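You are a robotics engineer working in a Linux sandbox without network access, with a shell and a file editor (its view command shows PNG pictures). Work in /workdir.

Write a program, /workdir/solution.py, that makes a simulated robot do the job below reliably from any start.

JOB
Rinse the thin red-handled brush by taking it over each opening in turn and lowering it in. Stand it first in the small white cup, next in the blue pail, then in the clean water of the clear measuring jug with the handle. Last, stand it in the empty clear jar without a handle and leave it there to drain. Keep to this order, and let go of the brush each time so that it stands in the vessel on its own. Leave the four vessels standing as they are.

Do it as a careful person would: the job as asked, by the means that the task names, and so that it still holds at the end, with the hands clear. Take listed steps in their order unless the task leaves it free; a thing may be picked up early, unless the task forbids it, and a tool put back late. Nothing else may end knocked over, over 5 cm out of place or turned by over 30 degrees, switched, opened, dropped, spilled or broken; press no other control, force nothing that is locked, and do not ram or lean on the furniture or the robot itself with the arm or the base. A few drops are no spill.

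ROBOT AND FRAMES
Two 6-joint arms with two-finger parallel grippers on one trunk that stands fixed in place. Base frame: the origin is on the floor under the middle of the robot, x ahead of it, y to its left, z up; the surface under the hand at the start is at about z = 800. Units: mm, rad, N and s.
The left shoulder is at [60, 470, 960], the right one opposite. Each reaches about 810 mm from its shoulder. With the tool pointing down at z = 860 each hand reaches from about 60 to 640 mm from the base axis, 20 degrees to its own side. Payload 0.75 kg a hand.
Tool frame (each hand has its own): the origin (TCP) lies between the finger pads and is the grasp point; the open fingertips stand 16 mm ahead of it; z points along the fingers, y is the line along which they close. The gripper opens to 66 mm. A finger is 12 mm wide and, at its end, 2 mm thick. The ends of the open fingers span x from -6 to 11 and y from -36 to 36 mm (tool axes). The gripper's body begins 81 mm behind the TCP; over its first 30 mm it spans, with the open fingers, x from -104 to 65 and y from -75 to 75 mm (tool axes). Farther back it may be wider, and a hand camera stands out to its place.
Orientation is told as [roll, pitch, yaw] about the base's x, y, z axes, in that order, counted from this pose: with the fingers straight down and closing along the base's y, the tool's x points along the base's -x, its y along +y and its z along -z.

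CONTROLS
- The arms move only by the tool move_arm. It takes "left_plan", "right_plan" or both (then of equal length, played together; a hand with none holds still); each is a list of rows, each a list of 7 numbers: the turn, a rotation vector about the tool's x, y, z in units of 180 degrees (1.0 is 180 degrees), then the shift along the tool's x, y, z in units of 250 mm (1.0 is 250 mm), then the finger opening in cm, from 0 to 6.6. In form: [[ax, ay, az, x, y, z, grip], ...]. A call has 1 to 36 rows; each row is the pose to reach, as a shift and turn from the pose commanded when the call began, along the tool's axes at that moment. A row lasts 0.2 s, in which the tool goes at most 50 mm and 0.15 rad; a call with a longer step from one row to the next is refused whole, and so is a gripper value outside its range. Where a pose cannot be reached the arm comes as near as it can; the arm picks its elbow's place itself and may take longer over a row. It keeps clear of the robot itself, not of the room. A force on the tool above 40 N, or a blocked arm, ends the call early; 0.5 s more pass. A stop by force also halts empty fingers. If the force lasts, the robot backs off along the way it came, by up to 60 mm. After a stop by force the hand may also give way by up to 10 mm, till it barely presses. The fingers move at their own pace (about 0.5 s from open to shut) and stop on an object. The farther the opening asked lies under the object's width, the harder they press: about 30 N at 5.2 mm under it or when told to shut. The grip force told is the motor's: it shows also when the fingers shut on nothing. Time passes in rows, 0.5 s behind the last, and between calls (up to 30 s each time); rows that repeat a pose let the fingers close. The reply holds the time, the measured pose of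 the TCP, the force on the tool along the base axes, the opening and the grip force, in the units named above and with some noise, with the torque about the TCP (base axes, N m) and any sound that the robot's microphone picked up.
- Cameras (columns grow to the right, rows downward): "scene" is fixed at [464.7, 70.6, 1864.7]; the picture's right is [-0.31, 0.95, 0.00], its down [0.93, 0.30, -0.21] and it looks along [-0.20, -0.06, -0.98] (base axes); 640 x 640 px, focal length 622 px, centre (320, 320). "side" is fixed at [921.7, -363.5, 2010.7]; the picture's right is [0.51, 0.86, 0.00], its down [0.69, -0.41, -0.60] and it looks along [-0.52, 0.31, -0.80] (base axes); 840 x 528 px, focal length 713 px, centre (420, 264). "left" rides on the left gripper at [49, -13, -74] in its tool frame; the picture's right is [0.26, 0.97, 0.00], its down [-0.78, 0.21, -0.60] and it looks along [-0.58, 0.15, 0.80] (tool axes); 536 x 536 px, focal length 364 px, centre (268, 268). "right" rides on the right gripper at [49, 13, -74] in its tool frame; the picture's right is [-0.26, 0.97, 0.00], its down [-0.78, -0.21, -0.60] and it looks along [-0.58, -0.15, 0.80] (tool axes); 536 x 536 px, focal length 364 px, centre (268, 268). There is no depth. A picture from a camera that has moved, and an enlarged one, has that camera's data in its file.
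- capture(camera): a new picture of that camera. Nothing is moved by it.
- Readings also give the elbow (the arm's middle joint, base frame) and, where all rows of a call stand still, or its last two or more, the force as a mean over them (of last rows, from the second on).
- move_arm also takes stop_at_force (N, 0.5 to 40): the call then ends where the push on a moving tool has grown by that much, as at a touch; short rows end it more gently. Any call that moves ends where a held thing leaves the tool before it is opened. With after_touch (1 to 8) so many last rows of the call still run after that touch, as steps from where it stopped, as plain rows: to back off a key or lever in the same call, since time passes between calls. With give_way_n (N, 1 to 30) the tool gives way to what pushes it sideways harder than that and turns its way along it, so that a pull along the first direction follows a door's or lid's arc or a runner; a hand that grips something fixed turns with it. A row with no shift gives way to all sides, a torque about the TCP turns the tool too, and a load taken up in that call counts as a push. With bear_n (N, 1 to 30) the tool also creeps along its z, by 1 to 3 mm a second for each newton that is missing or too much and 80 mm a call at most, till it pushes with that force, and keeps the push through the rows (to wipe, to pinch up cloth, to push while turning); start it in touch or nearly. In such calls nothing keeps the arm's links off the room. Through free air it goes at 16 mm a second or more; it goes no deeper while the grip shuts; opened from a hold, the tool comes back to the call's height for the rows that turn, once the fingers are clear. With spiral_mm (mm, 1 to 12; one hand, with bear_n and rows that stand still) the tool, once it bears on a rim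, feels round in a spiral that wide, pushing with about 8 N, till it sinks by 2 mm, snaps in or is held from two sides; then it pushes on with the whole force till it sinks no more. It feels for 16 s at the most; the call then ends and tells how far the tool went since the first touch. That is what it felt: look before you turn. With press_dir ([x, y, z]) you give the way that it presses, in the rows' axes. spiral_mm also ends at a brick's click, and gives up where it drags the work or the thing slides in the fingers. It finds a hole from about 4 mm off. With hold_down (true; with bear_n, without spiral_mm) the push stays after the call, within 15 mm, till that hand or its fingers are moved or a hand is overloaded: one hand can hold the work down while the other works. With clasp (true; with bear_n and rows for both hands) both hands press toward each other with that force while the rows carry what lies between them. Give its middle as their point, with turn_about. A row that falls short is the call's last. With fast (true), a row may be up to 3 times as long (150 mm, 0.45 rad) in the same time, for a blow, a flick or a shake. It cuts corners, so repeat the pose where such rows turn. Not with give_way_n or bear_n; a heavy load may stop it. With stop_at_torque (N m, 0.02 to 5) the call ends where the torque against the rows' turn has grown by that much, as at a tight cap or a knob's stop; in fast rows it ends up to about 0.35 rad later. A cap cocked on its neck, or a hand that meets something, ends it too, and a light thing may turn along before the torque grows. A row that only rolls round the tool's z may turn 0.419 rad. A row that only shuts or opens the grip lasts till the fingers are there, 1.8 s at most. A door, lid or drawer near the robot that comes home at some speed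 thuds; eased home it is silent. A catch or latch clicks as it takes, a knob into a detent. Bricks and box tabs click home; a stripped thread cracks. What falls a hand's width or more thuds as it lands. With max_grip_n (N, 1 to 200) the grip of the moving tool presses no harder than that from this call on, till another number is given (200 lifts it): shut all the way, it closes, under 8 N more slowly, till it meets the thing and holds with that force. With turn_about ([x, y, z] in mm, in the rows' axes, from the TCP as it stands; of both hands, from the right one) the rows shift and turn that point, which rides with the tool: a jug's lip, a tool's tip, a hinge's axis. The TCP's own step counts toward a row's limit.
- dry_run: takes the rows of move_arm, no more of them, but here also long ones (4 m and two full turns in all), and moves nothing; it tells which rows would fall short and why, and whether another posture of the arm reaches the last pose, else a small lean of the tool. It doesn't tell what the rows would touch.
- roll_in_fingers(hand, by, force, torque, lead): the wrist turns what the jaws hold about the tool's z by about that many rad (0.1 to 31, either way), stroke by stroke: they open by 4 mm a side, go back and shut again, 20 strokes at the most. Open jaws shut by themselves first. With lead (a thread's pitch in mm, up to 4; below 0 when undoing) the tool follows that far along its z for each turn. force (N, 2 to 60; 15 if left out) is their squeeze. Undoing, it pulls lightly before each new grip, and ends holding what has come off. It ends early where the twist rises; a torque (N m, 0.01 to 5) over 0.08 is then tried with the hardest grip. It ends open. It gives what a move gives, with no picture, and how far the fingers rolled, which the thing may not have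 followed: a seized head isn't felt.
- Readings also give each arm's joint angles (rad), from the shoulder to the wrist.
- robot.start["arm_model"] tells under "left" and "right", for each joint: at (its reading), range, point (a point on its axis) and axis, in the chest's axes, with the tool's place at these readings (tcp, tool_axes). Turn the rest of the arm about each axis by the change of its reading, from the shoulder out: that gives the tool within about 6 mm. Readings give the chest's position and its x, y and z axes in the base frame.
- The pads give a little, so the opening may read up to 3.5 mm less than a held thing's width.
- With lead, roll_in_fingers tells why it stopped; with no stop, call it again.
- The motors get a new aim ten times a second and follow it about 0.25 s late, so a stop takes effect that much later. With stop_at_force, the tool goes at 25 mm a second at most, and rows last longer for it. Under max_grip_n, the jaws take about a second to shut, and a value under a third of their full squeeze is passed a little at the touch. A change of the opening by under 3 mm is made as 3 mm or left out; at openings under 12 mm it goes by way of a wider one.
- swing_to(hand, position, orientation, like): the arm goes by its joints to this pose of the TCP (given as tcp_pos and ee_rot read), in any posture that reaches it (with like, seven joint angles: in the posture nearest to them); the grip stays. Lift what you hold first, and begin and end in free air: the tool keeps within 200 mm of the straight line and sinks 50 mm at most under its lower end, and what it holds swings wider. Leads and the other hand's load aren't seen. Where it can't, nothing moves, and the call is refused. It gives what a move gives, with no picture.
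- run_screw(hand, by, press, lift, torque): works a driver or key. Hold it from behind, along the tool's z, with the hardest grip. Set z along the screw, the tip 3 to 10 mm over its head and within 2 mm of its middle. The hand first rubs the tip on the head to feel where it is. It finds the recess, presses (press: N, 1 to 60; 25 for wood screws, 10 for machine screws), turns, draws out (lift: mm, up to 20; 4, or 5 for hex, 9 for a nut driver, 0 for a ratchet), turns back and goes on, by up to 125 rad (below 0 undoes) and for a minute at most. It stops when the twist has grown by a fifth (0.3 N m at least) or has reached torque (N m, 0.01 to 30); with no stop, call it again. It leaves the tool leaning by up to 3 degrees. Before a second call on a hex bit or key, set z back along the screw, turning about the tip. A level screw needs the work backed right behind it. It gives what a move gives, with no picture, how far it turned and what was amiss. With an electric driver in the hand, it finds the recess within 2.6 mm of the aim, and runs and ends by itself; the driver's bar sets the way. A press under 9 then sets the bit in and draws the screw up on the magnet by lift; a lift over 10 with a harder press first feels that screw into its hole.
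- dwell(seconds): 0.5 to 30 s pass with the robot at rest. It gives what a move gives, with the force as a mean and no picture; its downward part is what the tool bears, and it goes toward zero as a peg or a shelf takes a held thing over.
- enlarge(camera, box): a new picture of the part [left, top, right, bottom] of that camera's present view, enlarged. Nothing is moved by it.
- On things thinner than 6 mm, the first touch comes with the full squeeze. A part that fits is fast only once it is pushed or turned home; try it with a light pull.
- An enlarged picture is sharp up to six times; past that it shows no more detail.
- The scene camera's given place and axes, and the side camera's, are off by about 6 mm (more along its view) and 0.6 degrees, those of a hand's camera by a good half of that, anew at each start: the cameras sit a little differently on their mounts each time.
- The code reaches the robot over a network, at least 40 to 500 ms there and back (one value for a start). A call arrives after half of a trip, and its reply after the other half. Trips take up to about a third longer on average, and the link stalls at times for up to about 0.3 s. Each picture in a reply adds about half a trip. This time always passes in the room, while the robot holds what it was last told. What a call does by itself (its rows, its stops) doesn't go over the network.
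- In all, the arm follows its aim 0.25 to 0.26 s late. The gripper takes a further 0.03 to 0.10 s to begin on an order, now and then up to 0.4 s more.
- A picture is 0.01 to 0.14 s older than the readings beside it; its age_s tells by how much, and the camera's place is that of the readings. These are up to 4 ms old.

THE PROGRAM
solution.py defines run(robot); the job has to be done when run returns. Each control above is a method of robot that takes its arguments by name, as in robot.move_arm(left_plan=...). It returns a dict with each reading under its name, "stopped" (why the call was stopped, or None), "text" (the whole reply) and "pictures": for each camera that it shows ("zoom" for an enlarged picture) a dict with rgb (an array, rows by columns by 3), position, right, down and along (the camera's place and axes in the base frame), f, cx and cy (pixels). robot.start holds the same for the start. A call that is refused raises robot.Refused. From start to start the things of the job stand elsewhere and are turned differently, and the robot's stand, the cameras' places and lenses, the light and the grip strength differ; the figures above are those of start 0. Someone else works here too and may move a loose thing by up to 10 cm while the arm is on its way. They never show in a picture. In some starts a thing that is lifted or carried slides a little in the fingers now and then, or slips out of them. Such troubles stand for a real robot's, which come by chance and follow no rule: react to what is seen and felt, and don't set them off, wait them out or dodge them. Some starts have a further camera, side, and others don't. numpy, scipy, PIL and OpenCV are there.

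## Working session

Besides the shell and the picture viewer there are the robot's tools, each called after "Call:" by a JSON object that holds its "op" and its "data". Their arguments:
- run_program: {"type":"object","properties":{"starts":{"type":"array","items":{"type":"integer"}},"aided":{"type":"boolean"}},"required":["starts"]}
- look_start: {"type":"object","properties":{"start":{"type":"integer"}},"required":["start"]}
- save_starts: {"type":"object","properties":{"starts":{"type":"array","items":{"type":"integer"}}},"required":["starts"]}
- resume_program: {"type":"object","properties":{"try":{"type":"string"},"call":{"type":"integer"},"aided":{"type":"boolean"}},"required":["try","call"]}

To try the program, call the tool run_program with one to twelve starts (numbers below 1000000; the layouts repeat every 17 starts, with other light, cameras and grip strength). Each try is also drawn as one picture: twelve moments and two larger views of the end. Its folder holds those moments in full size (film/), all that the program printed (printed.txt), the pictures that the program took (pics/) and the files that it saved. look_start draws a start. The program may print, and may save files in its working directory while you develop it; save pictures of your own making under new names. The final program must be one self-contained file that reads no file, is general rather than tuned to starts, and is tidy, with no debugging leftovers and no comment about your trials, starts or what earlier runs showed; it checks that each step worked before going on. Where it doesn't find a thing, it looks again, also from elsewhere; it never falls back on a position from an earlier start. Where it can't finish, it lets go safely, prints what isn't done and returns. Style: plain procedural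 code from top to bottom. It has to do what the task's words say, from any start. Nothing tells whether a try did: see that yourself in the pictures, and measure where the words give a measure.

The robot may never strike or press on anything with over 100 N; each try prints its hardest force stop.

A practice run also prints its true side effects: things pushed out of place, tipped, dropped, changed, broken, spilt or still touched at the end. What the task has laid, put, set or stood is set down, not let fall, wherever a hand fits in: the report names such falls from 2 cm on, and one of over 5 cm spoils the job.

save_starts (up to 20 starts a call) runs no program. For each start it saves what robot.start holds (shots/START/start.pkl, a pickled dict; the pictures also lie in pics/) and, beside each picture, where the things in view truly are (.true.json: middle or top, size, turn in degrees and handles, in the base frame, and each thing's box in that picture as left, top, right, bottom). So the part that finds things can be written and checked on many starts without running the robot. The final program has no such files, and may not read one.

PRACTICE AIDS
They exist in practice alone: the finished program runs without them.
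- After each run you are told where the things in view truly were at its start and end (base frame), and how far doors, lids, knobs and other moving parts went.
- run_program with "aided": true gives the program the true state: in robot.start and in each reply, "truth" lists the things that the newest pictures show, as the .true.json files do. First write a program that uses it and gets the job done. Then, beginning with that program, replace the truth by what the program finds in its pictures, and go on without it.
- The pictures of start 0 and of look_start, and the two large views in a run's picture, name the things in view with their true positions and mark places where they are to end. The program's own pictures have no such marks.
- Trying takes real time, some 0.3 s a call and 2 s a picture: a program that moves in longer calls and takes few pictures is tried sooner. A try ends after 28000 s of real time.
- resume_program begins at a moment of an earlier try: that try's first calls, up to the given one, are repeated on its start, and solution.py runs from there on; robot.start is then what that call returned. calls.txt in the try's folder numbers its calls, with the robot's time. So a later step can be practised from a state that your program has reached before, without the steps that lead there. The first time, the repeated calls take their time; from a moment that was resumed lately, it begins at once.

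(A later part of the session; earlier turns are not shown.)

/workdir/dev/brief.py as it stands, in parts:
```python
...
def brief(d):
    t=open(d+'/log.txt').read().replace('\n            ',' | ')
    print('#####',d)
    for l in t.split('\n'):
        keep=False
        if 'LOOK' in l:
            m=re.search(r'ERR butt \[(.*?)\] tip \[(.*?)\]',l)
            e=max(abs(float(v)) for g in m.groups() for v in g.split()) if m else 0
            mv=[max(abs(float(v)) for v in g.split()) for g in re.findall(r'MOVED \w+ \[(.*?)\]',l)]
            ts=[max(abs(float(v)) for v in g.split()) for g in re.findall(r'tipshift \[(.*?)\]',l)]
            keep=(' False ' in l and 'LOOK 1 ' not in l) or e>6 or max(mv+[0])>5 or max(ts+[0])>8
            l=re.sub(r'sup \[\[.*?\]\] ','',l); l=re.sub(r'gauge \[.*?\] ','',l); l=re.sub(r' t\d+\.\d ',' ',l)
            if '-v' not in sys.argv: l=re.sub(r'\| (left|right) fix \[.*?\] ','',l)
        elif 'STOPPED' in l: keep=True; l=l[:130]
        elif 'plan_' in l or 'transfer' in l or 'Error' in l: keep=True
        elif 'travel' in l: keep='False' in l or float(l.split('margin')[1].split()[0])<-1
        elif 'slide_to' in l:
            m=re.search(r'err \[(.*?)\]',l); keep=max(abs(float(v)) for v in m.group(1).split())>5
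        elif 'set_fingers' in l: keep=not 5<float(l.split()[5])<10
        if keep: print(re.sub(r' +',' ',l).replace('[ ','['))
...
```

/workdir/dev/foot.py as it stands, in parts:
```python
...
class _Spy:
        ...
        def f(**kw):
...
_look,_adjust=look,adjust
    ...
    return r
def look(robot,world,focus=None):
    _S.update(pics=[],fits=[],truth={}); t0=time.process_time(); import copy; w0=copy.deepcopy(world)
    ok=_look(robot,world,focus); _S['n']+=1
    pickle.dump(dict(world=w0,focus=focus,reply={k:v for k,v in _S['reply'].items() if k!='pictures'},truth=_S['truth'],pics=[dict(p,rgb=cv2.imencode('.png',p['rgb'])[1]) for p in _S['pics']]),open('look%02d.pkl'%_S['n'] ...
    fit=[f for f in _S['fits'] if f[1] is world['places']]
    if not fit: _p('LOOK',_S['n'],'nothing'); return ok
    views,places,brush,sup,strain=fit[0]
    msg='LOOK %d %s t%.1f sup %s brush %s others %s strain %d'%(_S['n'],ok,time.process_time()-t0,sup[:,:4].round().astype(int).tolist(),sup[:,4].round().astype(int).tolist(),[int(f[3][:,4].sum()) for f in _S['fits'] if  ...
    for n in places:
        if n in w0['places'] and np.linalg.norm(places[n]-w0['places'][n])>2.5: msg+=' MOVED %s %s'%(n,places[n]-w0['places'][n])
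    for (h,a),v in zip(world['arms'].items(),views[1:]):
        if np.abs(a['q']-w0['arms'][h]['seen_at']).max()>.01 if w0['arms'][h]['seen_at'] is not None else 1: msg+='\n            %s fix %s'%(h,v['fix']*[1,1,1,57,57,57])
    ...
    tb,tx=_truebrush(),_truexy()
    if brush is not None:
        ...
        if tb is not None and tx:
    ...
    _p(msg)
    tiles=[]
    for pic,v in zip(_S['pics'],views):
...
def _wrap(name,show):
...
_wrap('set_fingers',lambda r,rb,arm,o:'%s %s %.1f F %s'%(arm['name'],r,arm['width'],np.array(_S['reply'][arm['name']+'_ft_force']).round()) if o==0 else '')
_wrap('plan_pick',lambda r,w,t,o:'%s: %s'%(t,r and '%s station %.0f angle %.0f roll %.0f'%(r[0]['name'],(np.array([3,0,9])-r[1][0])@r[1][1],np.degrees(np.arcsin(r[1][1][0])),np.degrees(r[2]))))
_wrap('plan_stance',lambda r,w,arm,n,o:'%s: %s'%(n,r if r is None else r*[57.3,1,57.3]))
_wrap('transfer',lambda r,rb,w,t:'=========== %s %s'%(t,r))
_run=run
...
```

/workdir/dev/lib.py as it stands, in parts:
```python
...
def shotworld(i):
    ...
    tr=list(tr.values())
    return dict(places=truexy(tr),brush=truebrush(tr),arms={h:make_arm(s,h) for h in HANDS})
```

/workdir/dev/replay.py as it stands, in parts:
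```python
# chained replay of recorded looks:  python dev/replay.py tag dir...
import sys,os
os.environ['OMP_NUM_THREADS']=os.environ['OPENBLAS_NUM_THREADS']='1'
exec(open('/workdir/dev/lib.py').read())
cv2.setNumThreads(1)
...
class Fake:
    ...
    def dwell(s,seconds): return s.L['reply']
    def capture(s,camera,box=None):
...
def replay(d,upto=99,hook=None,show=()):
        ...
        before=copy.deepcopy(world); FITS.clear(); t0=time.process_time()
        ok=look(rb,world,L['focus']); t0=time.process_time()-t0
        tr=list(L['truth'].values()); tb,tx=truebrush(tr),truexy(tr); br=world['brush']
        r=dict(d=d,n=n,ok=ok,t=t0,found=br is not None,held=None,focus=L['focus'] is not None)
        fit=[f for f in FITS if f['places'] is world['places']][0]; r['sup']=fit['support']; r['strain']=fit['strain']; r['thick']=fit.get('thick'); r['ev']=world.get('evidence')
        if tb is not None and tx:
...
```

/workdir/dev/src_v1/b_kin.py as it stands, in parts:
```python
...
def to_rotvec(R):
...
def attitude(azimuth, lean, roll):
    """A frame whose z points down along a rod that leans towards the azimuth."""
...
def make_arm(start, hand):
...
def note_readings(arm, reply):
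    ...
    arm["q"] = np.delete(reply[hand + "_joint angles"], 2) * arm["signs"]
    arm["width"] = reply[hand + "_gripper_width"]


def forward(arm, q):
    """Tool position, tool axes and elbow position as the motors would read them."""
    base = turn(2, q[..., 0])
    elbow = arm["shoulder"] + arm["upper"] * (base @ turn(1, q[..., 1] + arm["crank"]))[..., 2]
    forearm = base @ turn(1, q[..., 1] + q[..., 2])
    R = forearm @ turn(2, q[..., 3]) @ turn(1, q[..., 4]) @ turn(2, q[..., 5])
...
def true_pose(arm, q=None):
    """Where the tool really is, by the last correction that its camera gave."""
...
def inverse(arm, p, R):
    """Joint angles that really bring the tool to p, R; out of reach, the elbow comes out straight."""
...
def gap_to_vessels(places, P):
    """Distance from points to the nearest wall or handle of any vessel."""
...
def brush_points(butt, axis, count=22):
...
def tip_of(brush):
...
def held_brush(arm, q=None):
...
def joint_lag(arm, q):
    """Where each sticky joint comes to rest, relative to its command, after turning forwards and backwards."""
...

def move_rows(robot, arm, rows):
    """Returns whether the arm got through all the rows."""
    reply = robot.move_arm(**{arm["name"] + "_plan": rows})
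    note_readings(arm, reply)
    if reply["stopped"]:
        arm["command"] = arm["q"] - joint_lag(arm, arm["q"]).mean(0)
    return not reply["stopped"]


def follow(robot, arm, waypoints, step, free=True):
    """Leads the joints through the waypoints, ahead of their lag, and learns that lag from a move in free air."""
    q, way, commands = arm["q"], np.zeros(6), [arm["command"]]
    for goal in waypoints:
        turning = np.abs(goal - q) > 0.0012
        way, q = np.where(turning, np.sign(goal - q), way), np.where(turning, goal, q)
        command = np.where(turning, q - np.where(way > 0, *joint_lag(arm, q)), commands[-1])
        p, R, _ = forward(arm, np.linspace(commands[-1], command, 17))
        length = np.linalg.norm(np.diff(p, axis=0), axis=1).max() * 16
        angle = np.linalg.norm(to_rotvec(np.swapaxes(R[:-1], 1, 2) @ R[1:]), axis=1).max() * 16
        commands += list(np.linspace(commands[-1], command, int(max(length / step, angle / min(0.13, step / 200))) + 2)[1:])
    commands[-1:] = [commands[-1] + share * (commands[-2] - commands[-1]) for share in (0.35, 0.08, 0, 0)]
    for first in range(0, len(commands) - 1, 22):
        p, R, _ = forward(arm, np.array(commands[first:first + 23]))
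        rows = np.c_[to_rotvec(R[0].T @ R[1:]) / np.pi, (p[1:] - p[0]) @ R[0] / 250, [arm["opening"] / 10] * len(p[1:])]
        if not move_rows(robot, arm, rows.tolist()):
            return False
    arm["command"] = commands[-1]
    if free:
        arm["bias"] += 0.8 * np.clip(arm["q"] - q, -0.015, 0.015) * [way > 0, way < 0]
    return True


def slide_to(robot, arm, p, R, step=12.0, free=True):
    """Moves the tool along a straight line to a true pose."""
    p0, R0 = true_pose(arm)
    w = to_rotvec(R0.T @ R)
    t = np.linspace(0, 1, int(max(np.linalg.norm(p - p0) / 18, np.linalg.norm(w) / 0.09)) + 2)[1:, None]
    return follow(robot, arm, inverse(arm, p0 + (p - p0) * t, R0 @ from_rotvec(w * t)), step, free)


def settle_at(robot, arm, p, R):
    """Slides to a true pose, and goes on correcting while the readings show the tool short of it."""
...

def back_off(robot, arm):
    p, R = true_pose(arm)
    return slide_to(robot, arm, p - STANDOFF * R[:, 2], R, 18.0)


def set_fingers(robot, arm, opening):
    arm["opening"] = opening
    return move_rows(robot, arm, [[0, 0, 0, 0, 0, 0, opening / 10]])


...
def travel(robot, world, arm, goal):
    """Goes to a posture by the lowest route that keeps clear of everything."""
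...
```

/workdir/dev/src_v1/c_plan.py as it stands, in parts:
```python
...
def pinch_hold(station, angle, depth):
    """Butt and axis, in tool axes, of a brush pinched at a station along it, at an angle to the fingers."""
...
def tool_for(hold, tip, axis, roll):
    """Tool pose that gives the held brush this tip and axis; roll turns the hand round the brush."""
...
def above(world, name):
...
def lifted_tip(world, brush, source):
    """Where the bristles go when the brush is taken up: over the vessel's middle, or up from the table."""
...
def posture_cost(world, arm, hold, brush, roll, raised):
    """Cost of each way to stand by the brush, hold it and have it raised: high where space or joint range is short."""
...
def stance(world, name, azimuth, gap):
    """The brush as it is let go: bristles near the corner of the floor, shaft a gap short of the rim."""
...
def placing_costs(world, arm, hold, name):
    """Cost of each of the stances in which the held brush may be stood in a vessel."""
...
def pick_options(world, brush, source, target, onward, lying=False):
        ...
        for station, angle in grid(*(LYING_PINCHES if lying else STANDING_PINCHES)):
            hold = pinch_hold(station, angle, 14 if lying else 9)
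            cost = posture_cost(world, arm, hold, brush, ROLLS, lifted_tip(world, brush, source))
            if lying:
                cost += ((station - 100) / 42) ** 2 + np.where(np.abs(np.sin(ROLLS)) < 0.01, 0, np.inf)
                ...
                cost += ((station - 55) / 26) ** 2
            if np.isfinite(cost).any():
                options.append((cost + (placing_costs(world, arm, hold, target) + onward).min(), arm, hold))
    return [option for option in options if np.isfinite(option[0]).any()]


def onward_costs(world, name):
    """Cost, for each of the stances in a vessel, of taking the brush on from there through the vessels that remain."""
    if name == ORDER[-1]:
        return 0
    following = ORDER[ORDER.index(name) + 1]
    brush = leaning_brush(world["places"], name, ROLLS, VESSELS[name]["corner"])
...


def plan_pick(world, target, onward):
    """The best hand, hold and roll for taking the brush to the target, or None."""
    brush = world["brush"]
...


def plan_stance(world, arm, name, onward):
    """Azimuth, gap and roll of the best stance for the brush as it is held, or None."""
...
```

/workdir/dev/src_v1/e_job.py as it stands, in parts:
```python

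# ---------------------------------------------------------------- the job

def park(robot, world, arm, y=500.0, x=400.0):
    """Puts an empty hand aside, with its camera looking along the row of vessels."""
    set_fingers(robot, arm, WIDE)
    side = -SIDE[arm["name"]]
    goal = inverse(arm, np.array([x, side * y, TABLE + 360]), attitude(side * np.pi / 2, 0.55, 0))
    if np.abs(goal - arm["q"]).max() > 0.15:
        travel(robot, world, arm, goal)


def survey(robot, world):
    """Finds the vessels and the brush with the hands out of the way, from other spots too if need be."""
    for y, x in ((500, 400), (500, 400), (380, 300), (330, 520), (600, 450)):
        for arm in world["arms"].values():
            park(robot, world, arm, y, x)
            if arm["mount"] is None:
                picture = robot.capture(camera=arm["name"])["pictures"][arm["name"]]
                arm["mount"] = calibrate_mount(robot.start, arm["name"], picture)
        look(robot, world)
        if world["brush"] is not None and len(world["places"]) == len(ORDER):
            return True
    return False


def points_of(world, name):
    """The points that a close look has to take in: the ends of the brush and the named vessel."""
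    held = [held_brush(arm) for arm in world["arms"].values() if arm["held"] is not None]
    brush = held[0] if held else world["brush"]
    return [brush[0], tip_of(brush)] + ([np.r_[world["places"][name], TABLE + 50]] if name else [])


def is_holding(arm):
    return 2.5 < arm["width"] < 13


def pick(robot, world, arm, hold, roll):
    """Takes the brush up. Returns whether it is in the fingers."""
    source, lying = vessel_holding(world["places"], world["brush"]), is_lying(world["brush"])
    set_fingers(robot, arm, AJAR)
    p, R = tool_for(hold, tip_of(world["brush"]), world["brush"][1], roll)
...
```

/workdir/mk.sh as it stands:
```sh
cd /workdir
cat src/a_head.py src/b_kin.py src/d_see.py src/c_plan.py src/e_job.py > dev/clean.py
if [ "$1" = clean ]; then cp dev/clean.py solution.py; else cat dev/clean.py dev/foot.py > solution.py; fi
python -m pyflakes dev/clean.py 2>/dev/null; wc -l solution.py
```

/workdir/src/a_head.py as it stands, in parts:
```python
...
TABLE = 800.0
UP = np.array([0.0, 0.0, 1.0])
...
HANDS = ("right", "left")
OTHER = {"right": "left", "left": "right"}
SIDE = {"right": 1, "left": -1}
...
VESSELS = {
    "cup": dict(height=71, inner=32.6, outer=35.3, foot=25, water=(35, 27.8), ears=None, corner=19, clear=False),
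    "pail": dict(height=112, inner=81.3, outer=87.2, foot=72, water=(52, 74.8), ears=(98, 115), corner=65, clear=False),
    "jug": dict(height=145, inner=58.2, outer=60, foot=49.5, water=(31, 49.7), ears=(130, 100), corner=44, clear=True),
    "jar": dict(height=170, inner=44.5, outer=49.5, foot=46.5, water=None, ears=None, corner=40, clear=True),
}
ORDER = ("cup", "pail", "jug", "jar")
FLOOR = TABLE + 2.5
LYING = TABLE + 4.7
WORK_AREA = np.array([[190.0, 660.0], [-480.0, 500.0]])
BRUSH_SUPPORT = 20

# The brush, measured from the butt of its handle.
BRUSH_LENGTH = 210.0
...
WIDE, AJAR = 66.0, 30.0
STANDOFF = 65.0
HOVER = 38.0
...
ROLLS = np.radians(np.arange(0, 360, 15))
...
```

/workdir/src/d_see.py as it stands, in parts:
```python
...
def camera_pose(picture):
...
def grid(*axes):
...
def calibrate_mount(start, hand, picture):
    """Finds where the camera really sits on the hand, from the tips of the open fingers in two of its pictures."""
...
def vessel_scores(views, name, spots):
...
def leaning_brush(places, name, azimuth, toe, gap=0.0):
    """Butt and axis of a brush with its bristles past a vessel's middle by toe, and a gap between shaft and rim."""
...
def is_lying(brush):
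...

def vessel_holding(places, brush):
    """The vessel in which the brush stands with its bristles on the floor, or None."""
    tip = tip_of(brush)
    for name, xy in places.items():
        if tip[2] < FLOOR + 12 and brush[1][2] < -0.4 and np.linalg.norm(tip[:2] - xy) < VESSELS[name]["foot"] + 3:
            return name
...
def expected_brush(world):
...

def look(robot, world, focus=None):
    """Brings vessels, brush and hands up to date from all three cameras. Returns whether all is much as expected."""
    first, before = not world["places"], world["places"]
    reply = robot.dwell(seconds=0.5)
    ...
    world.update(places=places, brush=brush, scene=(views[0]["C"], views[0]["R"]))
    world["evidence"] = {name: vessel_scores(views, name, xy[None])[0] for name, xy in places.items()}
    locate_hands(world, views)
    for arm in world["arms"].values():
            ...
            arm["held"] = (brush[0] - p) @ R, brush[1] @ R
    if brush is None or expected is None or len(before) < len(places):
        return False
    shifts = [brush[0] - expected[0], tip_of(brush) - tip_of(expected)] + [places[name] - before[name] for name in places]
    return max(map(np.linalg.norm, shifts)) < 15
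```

```bash
cd /workdir; python - <<'E'
s=open('src/b_kin.py').read()
s=s.replace('''    arm["width"] = reply[hand + "_gripper_width"]
''','''    arm["width"] = reply[hand + "_gripper_width"]
    if not has_grip(arm):
        arm["held"] = None


def has_grip(arm):
    return 1.5 < arm["width"] < 13
''')
a=s.index('def move_rows('); b=s.index('def slide_to(')
s=s[:a]+'''def move_rows(robot, arm, rows):
    """Returns whether the arm got through all the rows."""
    try:
        reply = robot.move_arm(**{arm["name"] + "_plan": rows})
    except robot.Refused as refusal:
        print("A move was refused:", refusal)
        return False
    note_readings(arm, reply)
    if reply["stopped"]:
        arm["command"] = arm["q"] - joint_lag(arm, arm["q"]).mean(0)
    return not reply["stopped"]


def follow(robot, arm, waypoints, step, free=True):
    """Leads the joints through the waypoints, ahead of their lag, and learns that lag from a move in free air."""
    q, way, commands = arm["q"], np.zeros(6), [arm["command"]]
    for goal in waypoints:
        turning = np.abs(goal - q) > 0.0012
        way, q = np.where(turning, np.sign(goal - q), way), np.where(turning, goal, q)
        forwards, backwards = q - joint_lag(arm, q)
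        command = np.where(turning, np.where(way > 0, forwards, backwards), np.clip(commands[-1], backwards, forwards))
        p, R, _ = forward(arm, np.linspace(commands[-1], command, 17))
        length = np.linalg.norm(np.diff(p, axis=0), axis=1).max() * 16
        angle = np.linalg.norm(to_rotvec(np.swapaxes(R[:-1], 1, 2) @ R[1:]), axis=1).max() * 16
        commands += list(np.linspace(commands[-1], command, int(max(length / step, angle / min(0.13, step / 200))) + 2)[1:])
    commands[-1:] = [commands[-1] + share * (commands[-2] - commands[-1]) for share in (0.35, 0.08, 0, 0)]
    for first in range(0, len(commands) - 1, 22):
        part = np.array(commands[first:first + 23])
        p, R, _ = forward(arm, part)
        rows = np.c_[to_rotvec(R[0].T @ R[1:]) / np.pi, (p[1:] - p[0]) @ R[0] / 250, [arm["opening"] / 10] * len(p[1:])]
        if not move_rows(robot, arm, rows.tolist()):
            return False
        arm["command"] = part[-1]
    if free:
        bias = arm["bias"] + 0.8 * np.clip(arm["q"] - q, -0.015, 0.015) * [way > 0, way < 0]
        arm.update(command=arm["command"] + bias.mean(0), bias=bias - bias.mean(0))
    return True


'''+s[b:]
s=s.replace('''def back_off(robot, arm):
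    p, R = true_pose(arm)
    return slide_to(robot, arm, p - STANDOFF * R[:, 2], R, 18.0)


def set_fingers(robot, arm, opening):
    arm["opening"] = opening
    return move_rows(robot, arm, [[0, 0, 0, 0, 0, 0, opening / 10]])
''','''def feel_down(robot, arm, p, R):
    """Sinks in small steps through a pose near the table until the tool is held up, and takes the load off again."""
    for height in np.arange(12, -16, -3):
        before = true_pose(arm)[0][2]
        moved = slide_to(robot, arm, p + height * UP, R, free=False)
        now = true_pose(arm)[0][2]
        if not moved or (before - now < 1.2 and now > p[2] + height + 2.5):
            break
    p, R = true_pose(arm)
    return slide_to(robot, arm, p + UP, R, free=False)


def set_fingers(robot, arm, opening):
    arm["opening"] = opening
    return any(move_rows(robot, arm, [[0, 0, 0, 0, 0, 0, opening / 10]]) for _ in range(3))
''')
open('src/b_kin.py','w').write(s)

s=open('src/c_plan.py').read()
s=s.replace('''            hold = pinch_hold(station, angle, 14 if lying else 9)
            cost = posture_cost(world, arm, hold, brush, ROLLS, lifted_tip(world, brush, source))
''','''            hold = pinch_hold(station, angle, 15 if lying else 7)
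            cost = posture_cost(world, arm, hold, brush, ROLLS, lifted_tip(world, brush, source))
            cost += (max(0, 44 - np.linalg.norm(brush_points(*hold) - arm["mount"][0], axis=1).min()) / 10) ** 2
''')
s=s.replace('''            if np.isfinite(cost).any():
                options.append((cost + (placing_costs(world, arm, hold, target) + onward).min(), arm, hold))
    return [option for option in options if np.isfinite(option[0]).any()]
''','''            if target and np.isfinite(cost).any():
                cost += (placing_costs(world, arm, hold, target) + onward).min()
            if np.isfinite(cost).any():
                options.append((cost, arm, hold))
    return options
''')
s=s.replace('''    if name == ORDER[-1]:
        return 0
''','''    if name not in ORDER[:-1]:
        return 0
''')
s=s.replace('"""The best hand, hold and roll for taking the brush to the target, or None."""','"""The best hand, hold and roll for taking the brush to the target (or just for taking it up), or None."""')
s+='''

def plan_lay_down(world, arm, name):
    """Tool pose that lays the held brush, as flat as may be, on a free part of the table near the named vessel."""
    spots = np.array(list(world["places"].values()))
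    xs, ys = np.linspace(spots[:, 0].min(), spots[:, 0].max(), 6), np.arange(spots[:, 1].min() - 200, spots[:, 1].max() + 200, 40)
    x, y, azimuth, slope, roll = grid(xs, ys, ROLLS[::2], np.radians([0, 12, 25, 45]), [0, np.pi]).T
    axis = attitude(azimuth, np.pi / 2 - slope, 0)[..., 2]
    tip = np.c_[x, y, LYING + 0 * x] + BRUSH_LENGTH / 2 * axis * [1, 1, 0]
    brush = tip - BRUSH_LENGTH * axis, axis
    crowding = np.maximum(0, 80 - gap_to_vessels(world["places"], brush_points(*brush, 8)).min(-1))
    cost = np.minimum(posture_cost(world, arm, arm["held"], brush, roll, tip + 110 * UP), 1000)
    cost += (crowding / 10) ** 2 + 60 * slope + np.hypot(x - world["places"][name][0], y - world["places"][name][1]) / 100
    cost += 1000 * (gap_to_vessels(world["places"], tip * [1, 1, 0] + TABLE * UP) < 10)
    best = cost.argmin()
    return tool_for(arm["held"], tip[best], axis[best], roll[best])
'''
open('src/c_plan.py','w').write(s)

s=open('src/a_head.py').read()
s=s.replace('BRUSH_SUPPORT = 20\n','BRUSH_SUPPORT = 20\nVESSEL_EVIDENCE = 0.35\n')
open('src/a_head.py','w').write(s)

s=open('src/d_see.py').read()
s=s.replace('''def vessel_holding(places, brush):
    """The vessel in which the brush stands with its bristles on the floor, or None."""
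    tip = tip_of(brush)
    for name, xy in places.items():
''','''def vessel_holding(places, brush):
    """The vessel in which the brush stands with its bristles on the floor, or None."""
    for name, xy in places.items() if brush is not None else ():
        tip = tip_of(brush)
''')
s=s.replace('''def look(robot, world, focus=None):
    """Brings vessels, brush and hands up to date from all three cameras. Returns whether all is much as expected."""
''','''def look(robot, world, focus=None, name=None):
    """Brings vessels, brush and hands up to date from all three cameras.

    Returns whether all is much as expected, with the brush and the named vessel in plain sight."""
''')
s=s.replace('''    if brush is None or expected is None or len(before) < len(places):
        return False
    shifts = [brush[0] - expected[0], tip_of(brush) - tip_of(expected)] + [places[name] - before[name] for name in places]
''','''    if brush is None or expected is None or len(before) < len(places) or (name and name not in world["seen"]):
        return False
    shifts = [brush[0] - expected[0], tip_of(brush) - tip_of(expected)] + [places[key] - before[key] for key in places]
''')
s=s.replace('''    world["evidence"] = {name: vessel_scores(views, name, xy[None])[0] for name, xy in places.items()}
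''','''    world["seen"] = [key for key, xy in places.items() if vessel_scores(views, key, xy[None])[0] > VESSEL_EVIDENCE]
''')
s+='''

def look_closely(robot, world, name=None):
    """A look that takes in the ends of the brush and the named vessel."""
    brush = expected_brush(world)
    focus = [] if brush is None else [brush[0], tip_of(brush)]
    return look(robot, world, focus + ([np.r_[world["places"][name], TABLE + 50]] if name else []), name)
'''
open('src/d_see.py','w').write(s)

open('src/e_job.py','w').write('''

# ---------------------------------------------------------------- the job

def park(robot, world, arm, y=500.0, x=400.0):
    """Puts a hand aside, with its camera looking along the row of vessels."""
    if arm["held"] is None and arm["opening"] != WIDE:
        set_fingers(robot, arm, WIDE)
    side = -SIDE[arm["name"]]
    goal = inverse(arm, np.array([x, side * y, TABLE + 360]), attitude(side * np.pi / 2, 0.55, 0))
    if np.abs(goal - arm["q"]).max() > 0.15:
        travel(robot, world, arm, goal)


def survey(robot, world):
    """Finds the vessels and the brush with the hands out of the way, from other spots too if need be."""
    for y, x in ((500, 400), (380, 300), (330, 520), (600, 450), (500, 400)):
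        for arm in world["arms"].values():
            park(robot, world, arm, y, x)
            if arm["mount"] is None:
                picture = robot.capture(camera=arm["name"])["pictures"][arm["name"]]
                arm["mount"] = calibrate_mount(robot.start, arm["name"], picture)
        look(robot, world)
        if world["brush"] is not None and len(world["seen"]) == len(ORDER):
            break
    return world["brush"] is not None and len(world["places"]) == len(ORDER)


def let_go(robot, arm):
    """Opens the fingers and draws them back."""
    set_fingers(robot, arm, AJAR)
    p, R = true_pose(arm)
    slide_to(robot, arm, p - STANDOFF * R[:, 2], R, 18.0)


def pick(robot, world, arm, hold, roll):
    """Takes the brush up. Returns whether it is in the fingers."""
    source, lying = vessel_holding(world["places"], world["brush"]), is_lying(world["brush"])
    set_fingers(robot, arm, AJAR)
    p, R = tool_for(hold, tip_of(world["brush"]), world["brush"][1], roll)
    if not (travel(robot, world, arm, inverse(arm, p - STANDOFF * R[:, 2], R)) and look_closely(robot, world, source)):
        return False
    p, R = tool_for(hold, tip_of(world["brush"]), world["brush"][1], roll)
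    there = settle_at(robot, arm, p - 22 * R[:, 2], R) and look_closely(robot, world)
    if there:
        p, R = tool_for(hold, tip_of(world["brush"]), world["brush"][1], roll)
        there = feel_down(robot, arm, p, R) if lying else settle_at(robot, arm, p, R)
    if there and set_fingers(robot, arm, 0) and has_grip(arm):
        arm["held"] = hold
        arm["shift"] = arm["shift"] + lying * (p - true_pose(arm)[0]) * UP
        if slide_to(robot, arm, p + 20 * UP, R):
            slide_to(robot, arm, p + lifted_tip(world, world["brush"], source) - tip_of(world["brush"]), R, 16.0)
        look_closely(robot, world)
    if arm["held"] is None:
        let_go(robot, arm)
    return arm["held"] is not None


def lower(robot, world, arm, name, azimuth, gap, roll):
    """Lowers the brush from over the opening until its bristles are seen on the floor. Returns whether they are."""
    for height, leeway in ((VESSELS[name]["height"] + HOVER, None), (25, 4), (0, 4), (0, 8), (0, 12)):
        brush = stance(world, name, azimuth, gap)
        way = above(world, name) - tip_of(brush)
        p, R = tool_for(arm["held"], tip_of(brush) + way * min(1, height / way[2]), brush[1], roll)
        if not slide_to(robot, arm, p, R, free=height > 0) or (leeway and not look_closely(robot, world, name)):
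            break
        if arm["held"] is None:
            break
        if leeway and vessel_holding(world["places"], world["brush"]) == name and tip_of(world["brush"])[2] < FLOOR + leeway:
            return True
    if arm["held"] is not None:
        p, R = true_pose(arm)
        slide_to(robot, arm, p + UP * max(0, above(world, name)[2] - tip_of(held_brush(arm))[2]), R)
    return False


def stand(robot, world, arm, name, onward):
    """Carries the held brush over a vessel's opening, lowers it in and lets go. Returns whether it came to that."""
    for _ in range(7):
        choice = None if arm["held"] is None else plan_stance(world, arm, name, onward)
        if choice is None:
            break
        azimuth, gap, roll = choice
        pose = tool_for(arm["held"], above(world, name), stance(world, name, azimuth, gap)[1], roll)
        arrived = travel(robot, world, arm, inverse(arm, *pose))
        as_expected = look_closely(robot, world, name)
        if arm["held"] is None:
            break
        if world["brush"] is None or name not in world["seen"]:
            survey(robot, world)
        elif arrived and as_expected and lower(robot, world, arm, name, *choice):
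            let_go(robot, arm)
            world["brush"] = leaning_brush(world["places"], name, azimuth, VESSELS[name]["corner"])
            robot.dwell(seconds=2)
            look_closely(robot, world, name)
            return True
    return False


def lay_down(robot, world, arm, name):
    """Brings the held brush down on to the table."""
    p, R = plan_lay_down(world, arm, name)
    travel(robot, world, arm, inverse(arm, p + 110 * UP, R))
    slide_to(robot, arm, p + 25 * UP, R)
    feel_down(robot, arm, p, R)


def transfer(robot, world, name):
    """Takes the brush to the named vessel. Where that cannot be done, it is set down anew where it came from.

    Returns whether it has been stood in the named vessel."""
    source = vessel_holding(world["places"], world["brush"])
    for target in (name, source):
        onward = onward_costs(world, target)
        plan = plan_pick(world, target, onward)
        if plan:
            break
    else:
        return False
    arm = plan[0]
    nearest = max(SIDE[arm["name"]] * y for y in (world["places"][name][1], world["brush"][0][1]))
    park(robot, world, world["arms"][OTHER[arm["name"]]], np.clip(nearest + 480, 300, 550))
    if not (look(robot, world) and pick(robot, world, *plan)):
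        return False
    if target and stand(robot, world, arm, target, onward):
        return target == name
    if source and arm["held"] is not None and stand(robot, world, arm, source, onward_costs(world, source)):
        return False
    if arm["held"] is not None:
        lay_down(robot, world, arm, name)
    let_go(robot, arm)
    return False


def rinse_in(robot, world, name):
    """Returns whether the brush has been seen standing on its own in the named vessel."""
    for _ in range(6):
        stood = transfer(robot, world, name) and vessel_holding(world["places"], world["brush"]) == name
        if (not stood or name == ORDER[-1]) and not survey(robot, world):
            return False
        if vessel_holding(world["places"], world["brush"]) == name:
            return True
    return False


def run(robot):
    world = dict(places={}, seen=[], brush=None, scene=camera_pose(robot.start["pictures"]["scene"]),
                 arms={hand: make_arm(robot.start, hand) for hand in HANDS})
    if not survey(robot, world):
        missing = [name for name in ORDER if name not in world["places"]] + ["brush"] * (world["brush"] is None)
        print("Nothing done. Not found:", ", ".join(missing))
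        return
    for step, name in enumerate(ORDER):
        if not rinse_in(robot, world, name):
            print("Not done: the brush has not been stood in the", ", ".join(ORDER[step:]))
            return
    print("Done: the brush has stood in the cup, the pail and the jug, and is left in the jar.")
''')

s=open('dev/foot.py').read()
s=s.replace("def look(robot,world,focus=None):","def look(robot,world,focus=None,name=None):").replace("ok=_look(robot,world,focus)","ok=_look(robot,world,focus,name)").replace("focus=focus,reply","focus=focus,name=name,reply")
s=s.replace("if f[1] is world['places']]","if f['places'] is world['places']]").replace("views,places,brush,sup,strain=fit[0]","views,places,brush,sup,strain=[fit[0][k] for k in ('views','places','brush','support','strain')]")
s=s.replace("int(f[3][:,4].sum())","int(f['support'][:,4].sum())")
s=s.replace("    for n in places:\n        if n in w0","    if name and name not in world['seen']: msg+=' UNSEEN '+name\n    for n in places:\n        if n in w0")
s=s.replace("_wrap('transfer'","_wrap('feel_down',lambda r,rb,arm,p,R:'ends %s'%(true_pose(arm)[0]-p))\n_wrap('survey',lambda r,*a:str(r))\n_wrap('plan_lay_down',lambda r,*a:str(r[0]))\n_wrap('transfer'")
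s=s.replace("(np.array([3,0,9])-r[1][0])","(np.array([3,0,7])-r[1][0])")
open('dev/foot.py','w').write(s)
s=open('dev/replay.py').read()
s=s.replace("look(rb,world,L['focus'])","look(rb,world,L['focus'],L.get('name'))").replace("r['ev']=world.get('evidence')","r['ev']={k:vessel_scores(fit['views'],k,xy[None])[0] for k,xy in world['places'].items()}")
open('dev/replay.py','w').write(s)
s=open('dev/lib.py').read()
s=s.replace("arms={h:make_arm(s,h) for h in HANDS})","arms={h:dict(make_arm(s,h),mount=(np.array([49,13.*SIDE[h],-74]),None)) for h in HANDS})")
open('dev/lib.py','w').write(s)
s=open('dev/brief.py').read()
s=s.replace("elif 'plan_' in l","elif 'plan_' in l or 'feel_down' in l or 'survey' in l")
open('dev/brief.py','w').write(s)
E
sh mk.sh; cat dev/t3.py
```

```text
1164 solution.py
exec(open('dev/lib.py').read())
for i in map(int,sys.argv[1:]):
    world=shotworld(i)
    o=[]; t0=time.time()
    for n in ORDER:
        on=onward_costs(world,n); r=plan_pick(world,n,on)
        if r is None: o.append('NONE'); break
        arm,hold,roll=r; b=world['brush']; src=vessel_holding(world['places'],b)
        c1=posture_cost(world,arm,hold,(b[0][None],b[1][None]),np.array([roll]),lifted_tip(world,b,src))[0]
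        arm['q']=inverse(arm,*tool_for(hold,lifted_tip(world,b,src),b[1],roll)); arm['held']=hold
        ch=plan_stance(world,arm,n,on)
        c2=placing_costs(world,arm,hold,n)[(STANCES==ch).all(1)][0]
        o.append('%s s%.0f a%.0f r%.0f c%.1f > az%.0f g%.0f r%.0f c%.1f'%(arm['name'][0],(np.array([3,0,9])-hold[0])@hold[1],np.degrees(np.arcsin(hold[1][0])),np.degrees(roll),c1,*(ch*[57.3,1,57.3]),c2))
        arm['held']=None; world['brush']=leaning_brush(world['places'],n,ch[0],VESSELS[n]['corner'])
    print(i,' | '.join(o),'%.0fs'%(time.time()-t0),flush=True)
```

```bash
cd /workdir; python - <<'E'
s=open('src/e_job.py').read()
s=s.replace("for target in (name, source):","for target in (name, source, None):")
s=s.replace('''        if slide_to(robot, arm, p + 20 * UP, R):
            slide_to(''','''        slide_to(robot, arm, p + 20 * UP, R)
        if arm["held"] is not None:
            slide_to(''')
open('src/e_job.py','w').write(s)
E
sh mk.sh; cat > dev/t5.py <<'E'
exec(open('dev/lib.py').read())
for i in (1,6):
    world=shotworld(i); world['brush']=None
    for h,st,an,n in (('right',90,68,'cup'),('right',55,-55,'pail'),('left',20,15,'jar'),('left',75,35,'jug')):
        arm=world['arms'][h]; arm['held']=pinch_hold(st,an,7); t0=time.time()
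        p,R=plan_lay_down(world,arm,n); q=inverse(arm,p,R); b=held_brush(arm,q); print(i,h,st,an,n,p,b[0],tip_of(b),q,time.time()-t0); arm['held']=None
E
timeout 100 python dev/t5.py
```

```text
1165 solution.py
1 right 90 68 cup [ 454.4  -382.    810.07] [ 539.  -382.   804.7] [ 329.  -382.   804.7] [0.19 0.65 1.52 0.07 1.36 0.16] 0.8269569873809814
1 right 55 -55 pail [ 319.78 -106.65  812.15] [ 346.5  -152.93  804.7 ] [241.5   28.93 804.7 ] [ 0.69  0.53  1.84  0.84  0.86 -1.99] 0.48009610176086426
1 left 20 15 jar [294.   542.33 887.2 ] [294.   553.16 893.45] [294.   362.84 804.7 ] [ 0.77  0.22  2.19 -0.59  1.45 -0.51] 0.6085224151611328
1 left 75 35 jug [382.16 489.45 835.84] [415.35 546.95 848.36] [312.65 369.05 804.7 ] [ 0.34  0.51  1.83 -0.46  1.43 -0.49] 0.48000311851501465
6 right 90 68 cup [ 508.8  -396.67  810.07] [ 551.1  -469.93  804.7 ] [ 446.1  -288.07  804.7 ] [0.02 0.67 1.47 0.36 1.22 0.9 ] 0.49878931045532227
6 right 55 -55 pail [ 412.78 -183.65  812.15] [ 439.5  -229.93  804.7 ] [334.5  -48.07 804.7 ] [ 0.43  0.62  1.66  0.71  1.06 -2.09] 0.4004628658294678
6 left 20 15 jar [530.84 454.03 887.2 ] [525.42 463.41 893.45] [620.58 298.59 804.7 ] [ 0.29  0.43  1.83 -1.1   0.99 -1.11] 0.3511784076690674
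6 left 75 35 jug [554.84 412.45 835.84] [521.65 469.95 848.36] [624.35 292.05 804.7 ] [ 0.14  0.56  1.75 -1.04  0.82 -1.21] 0.3304142951965332
```

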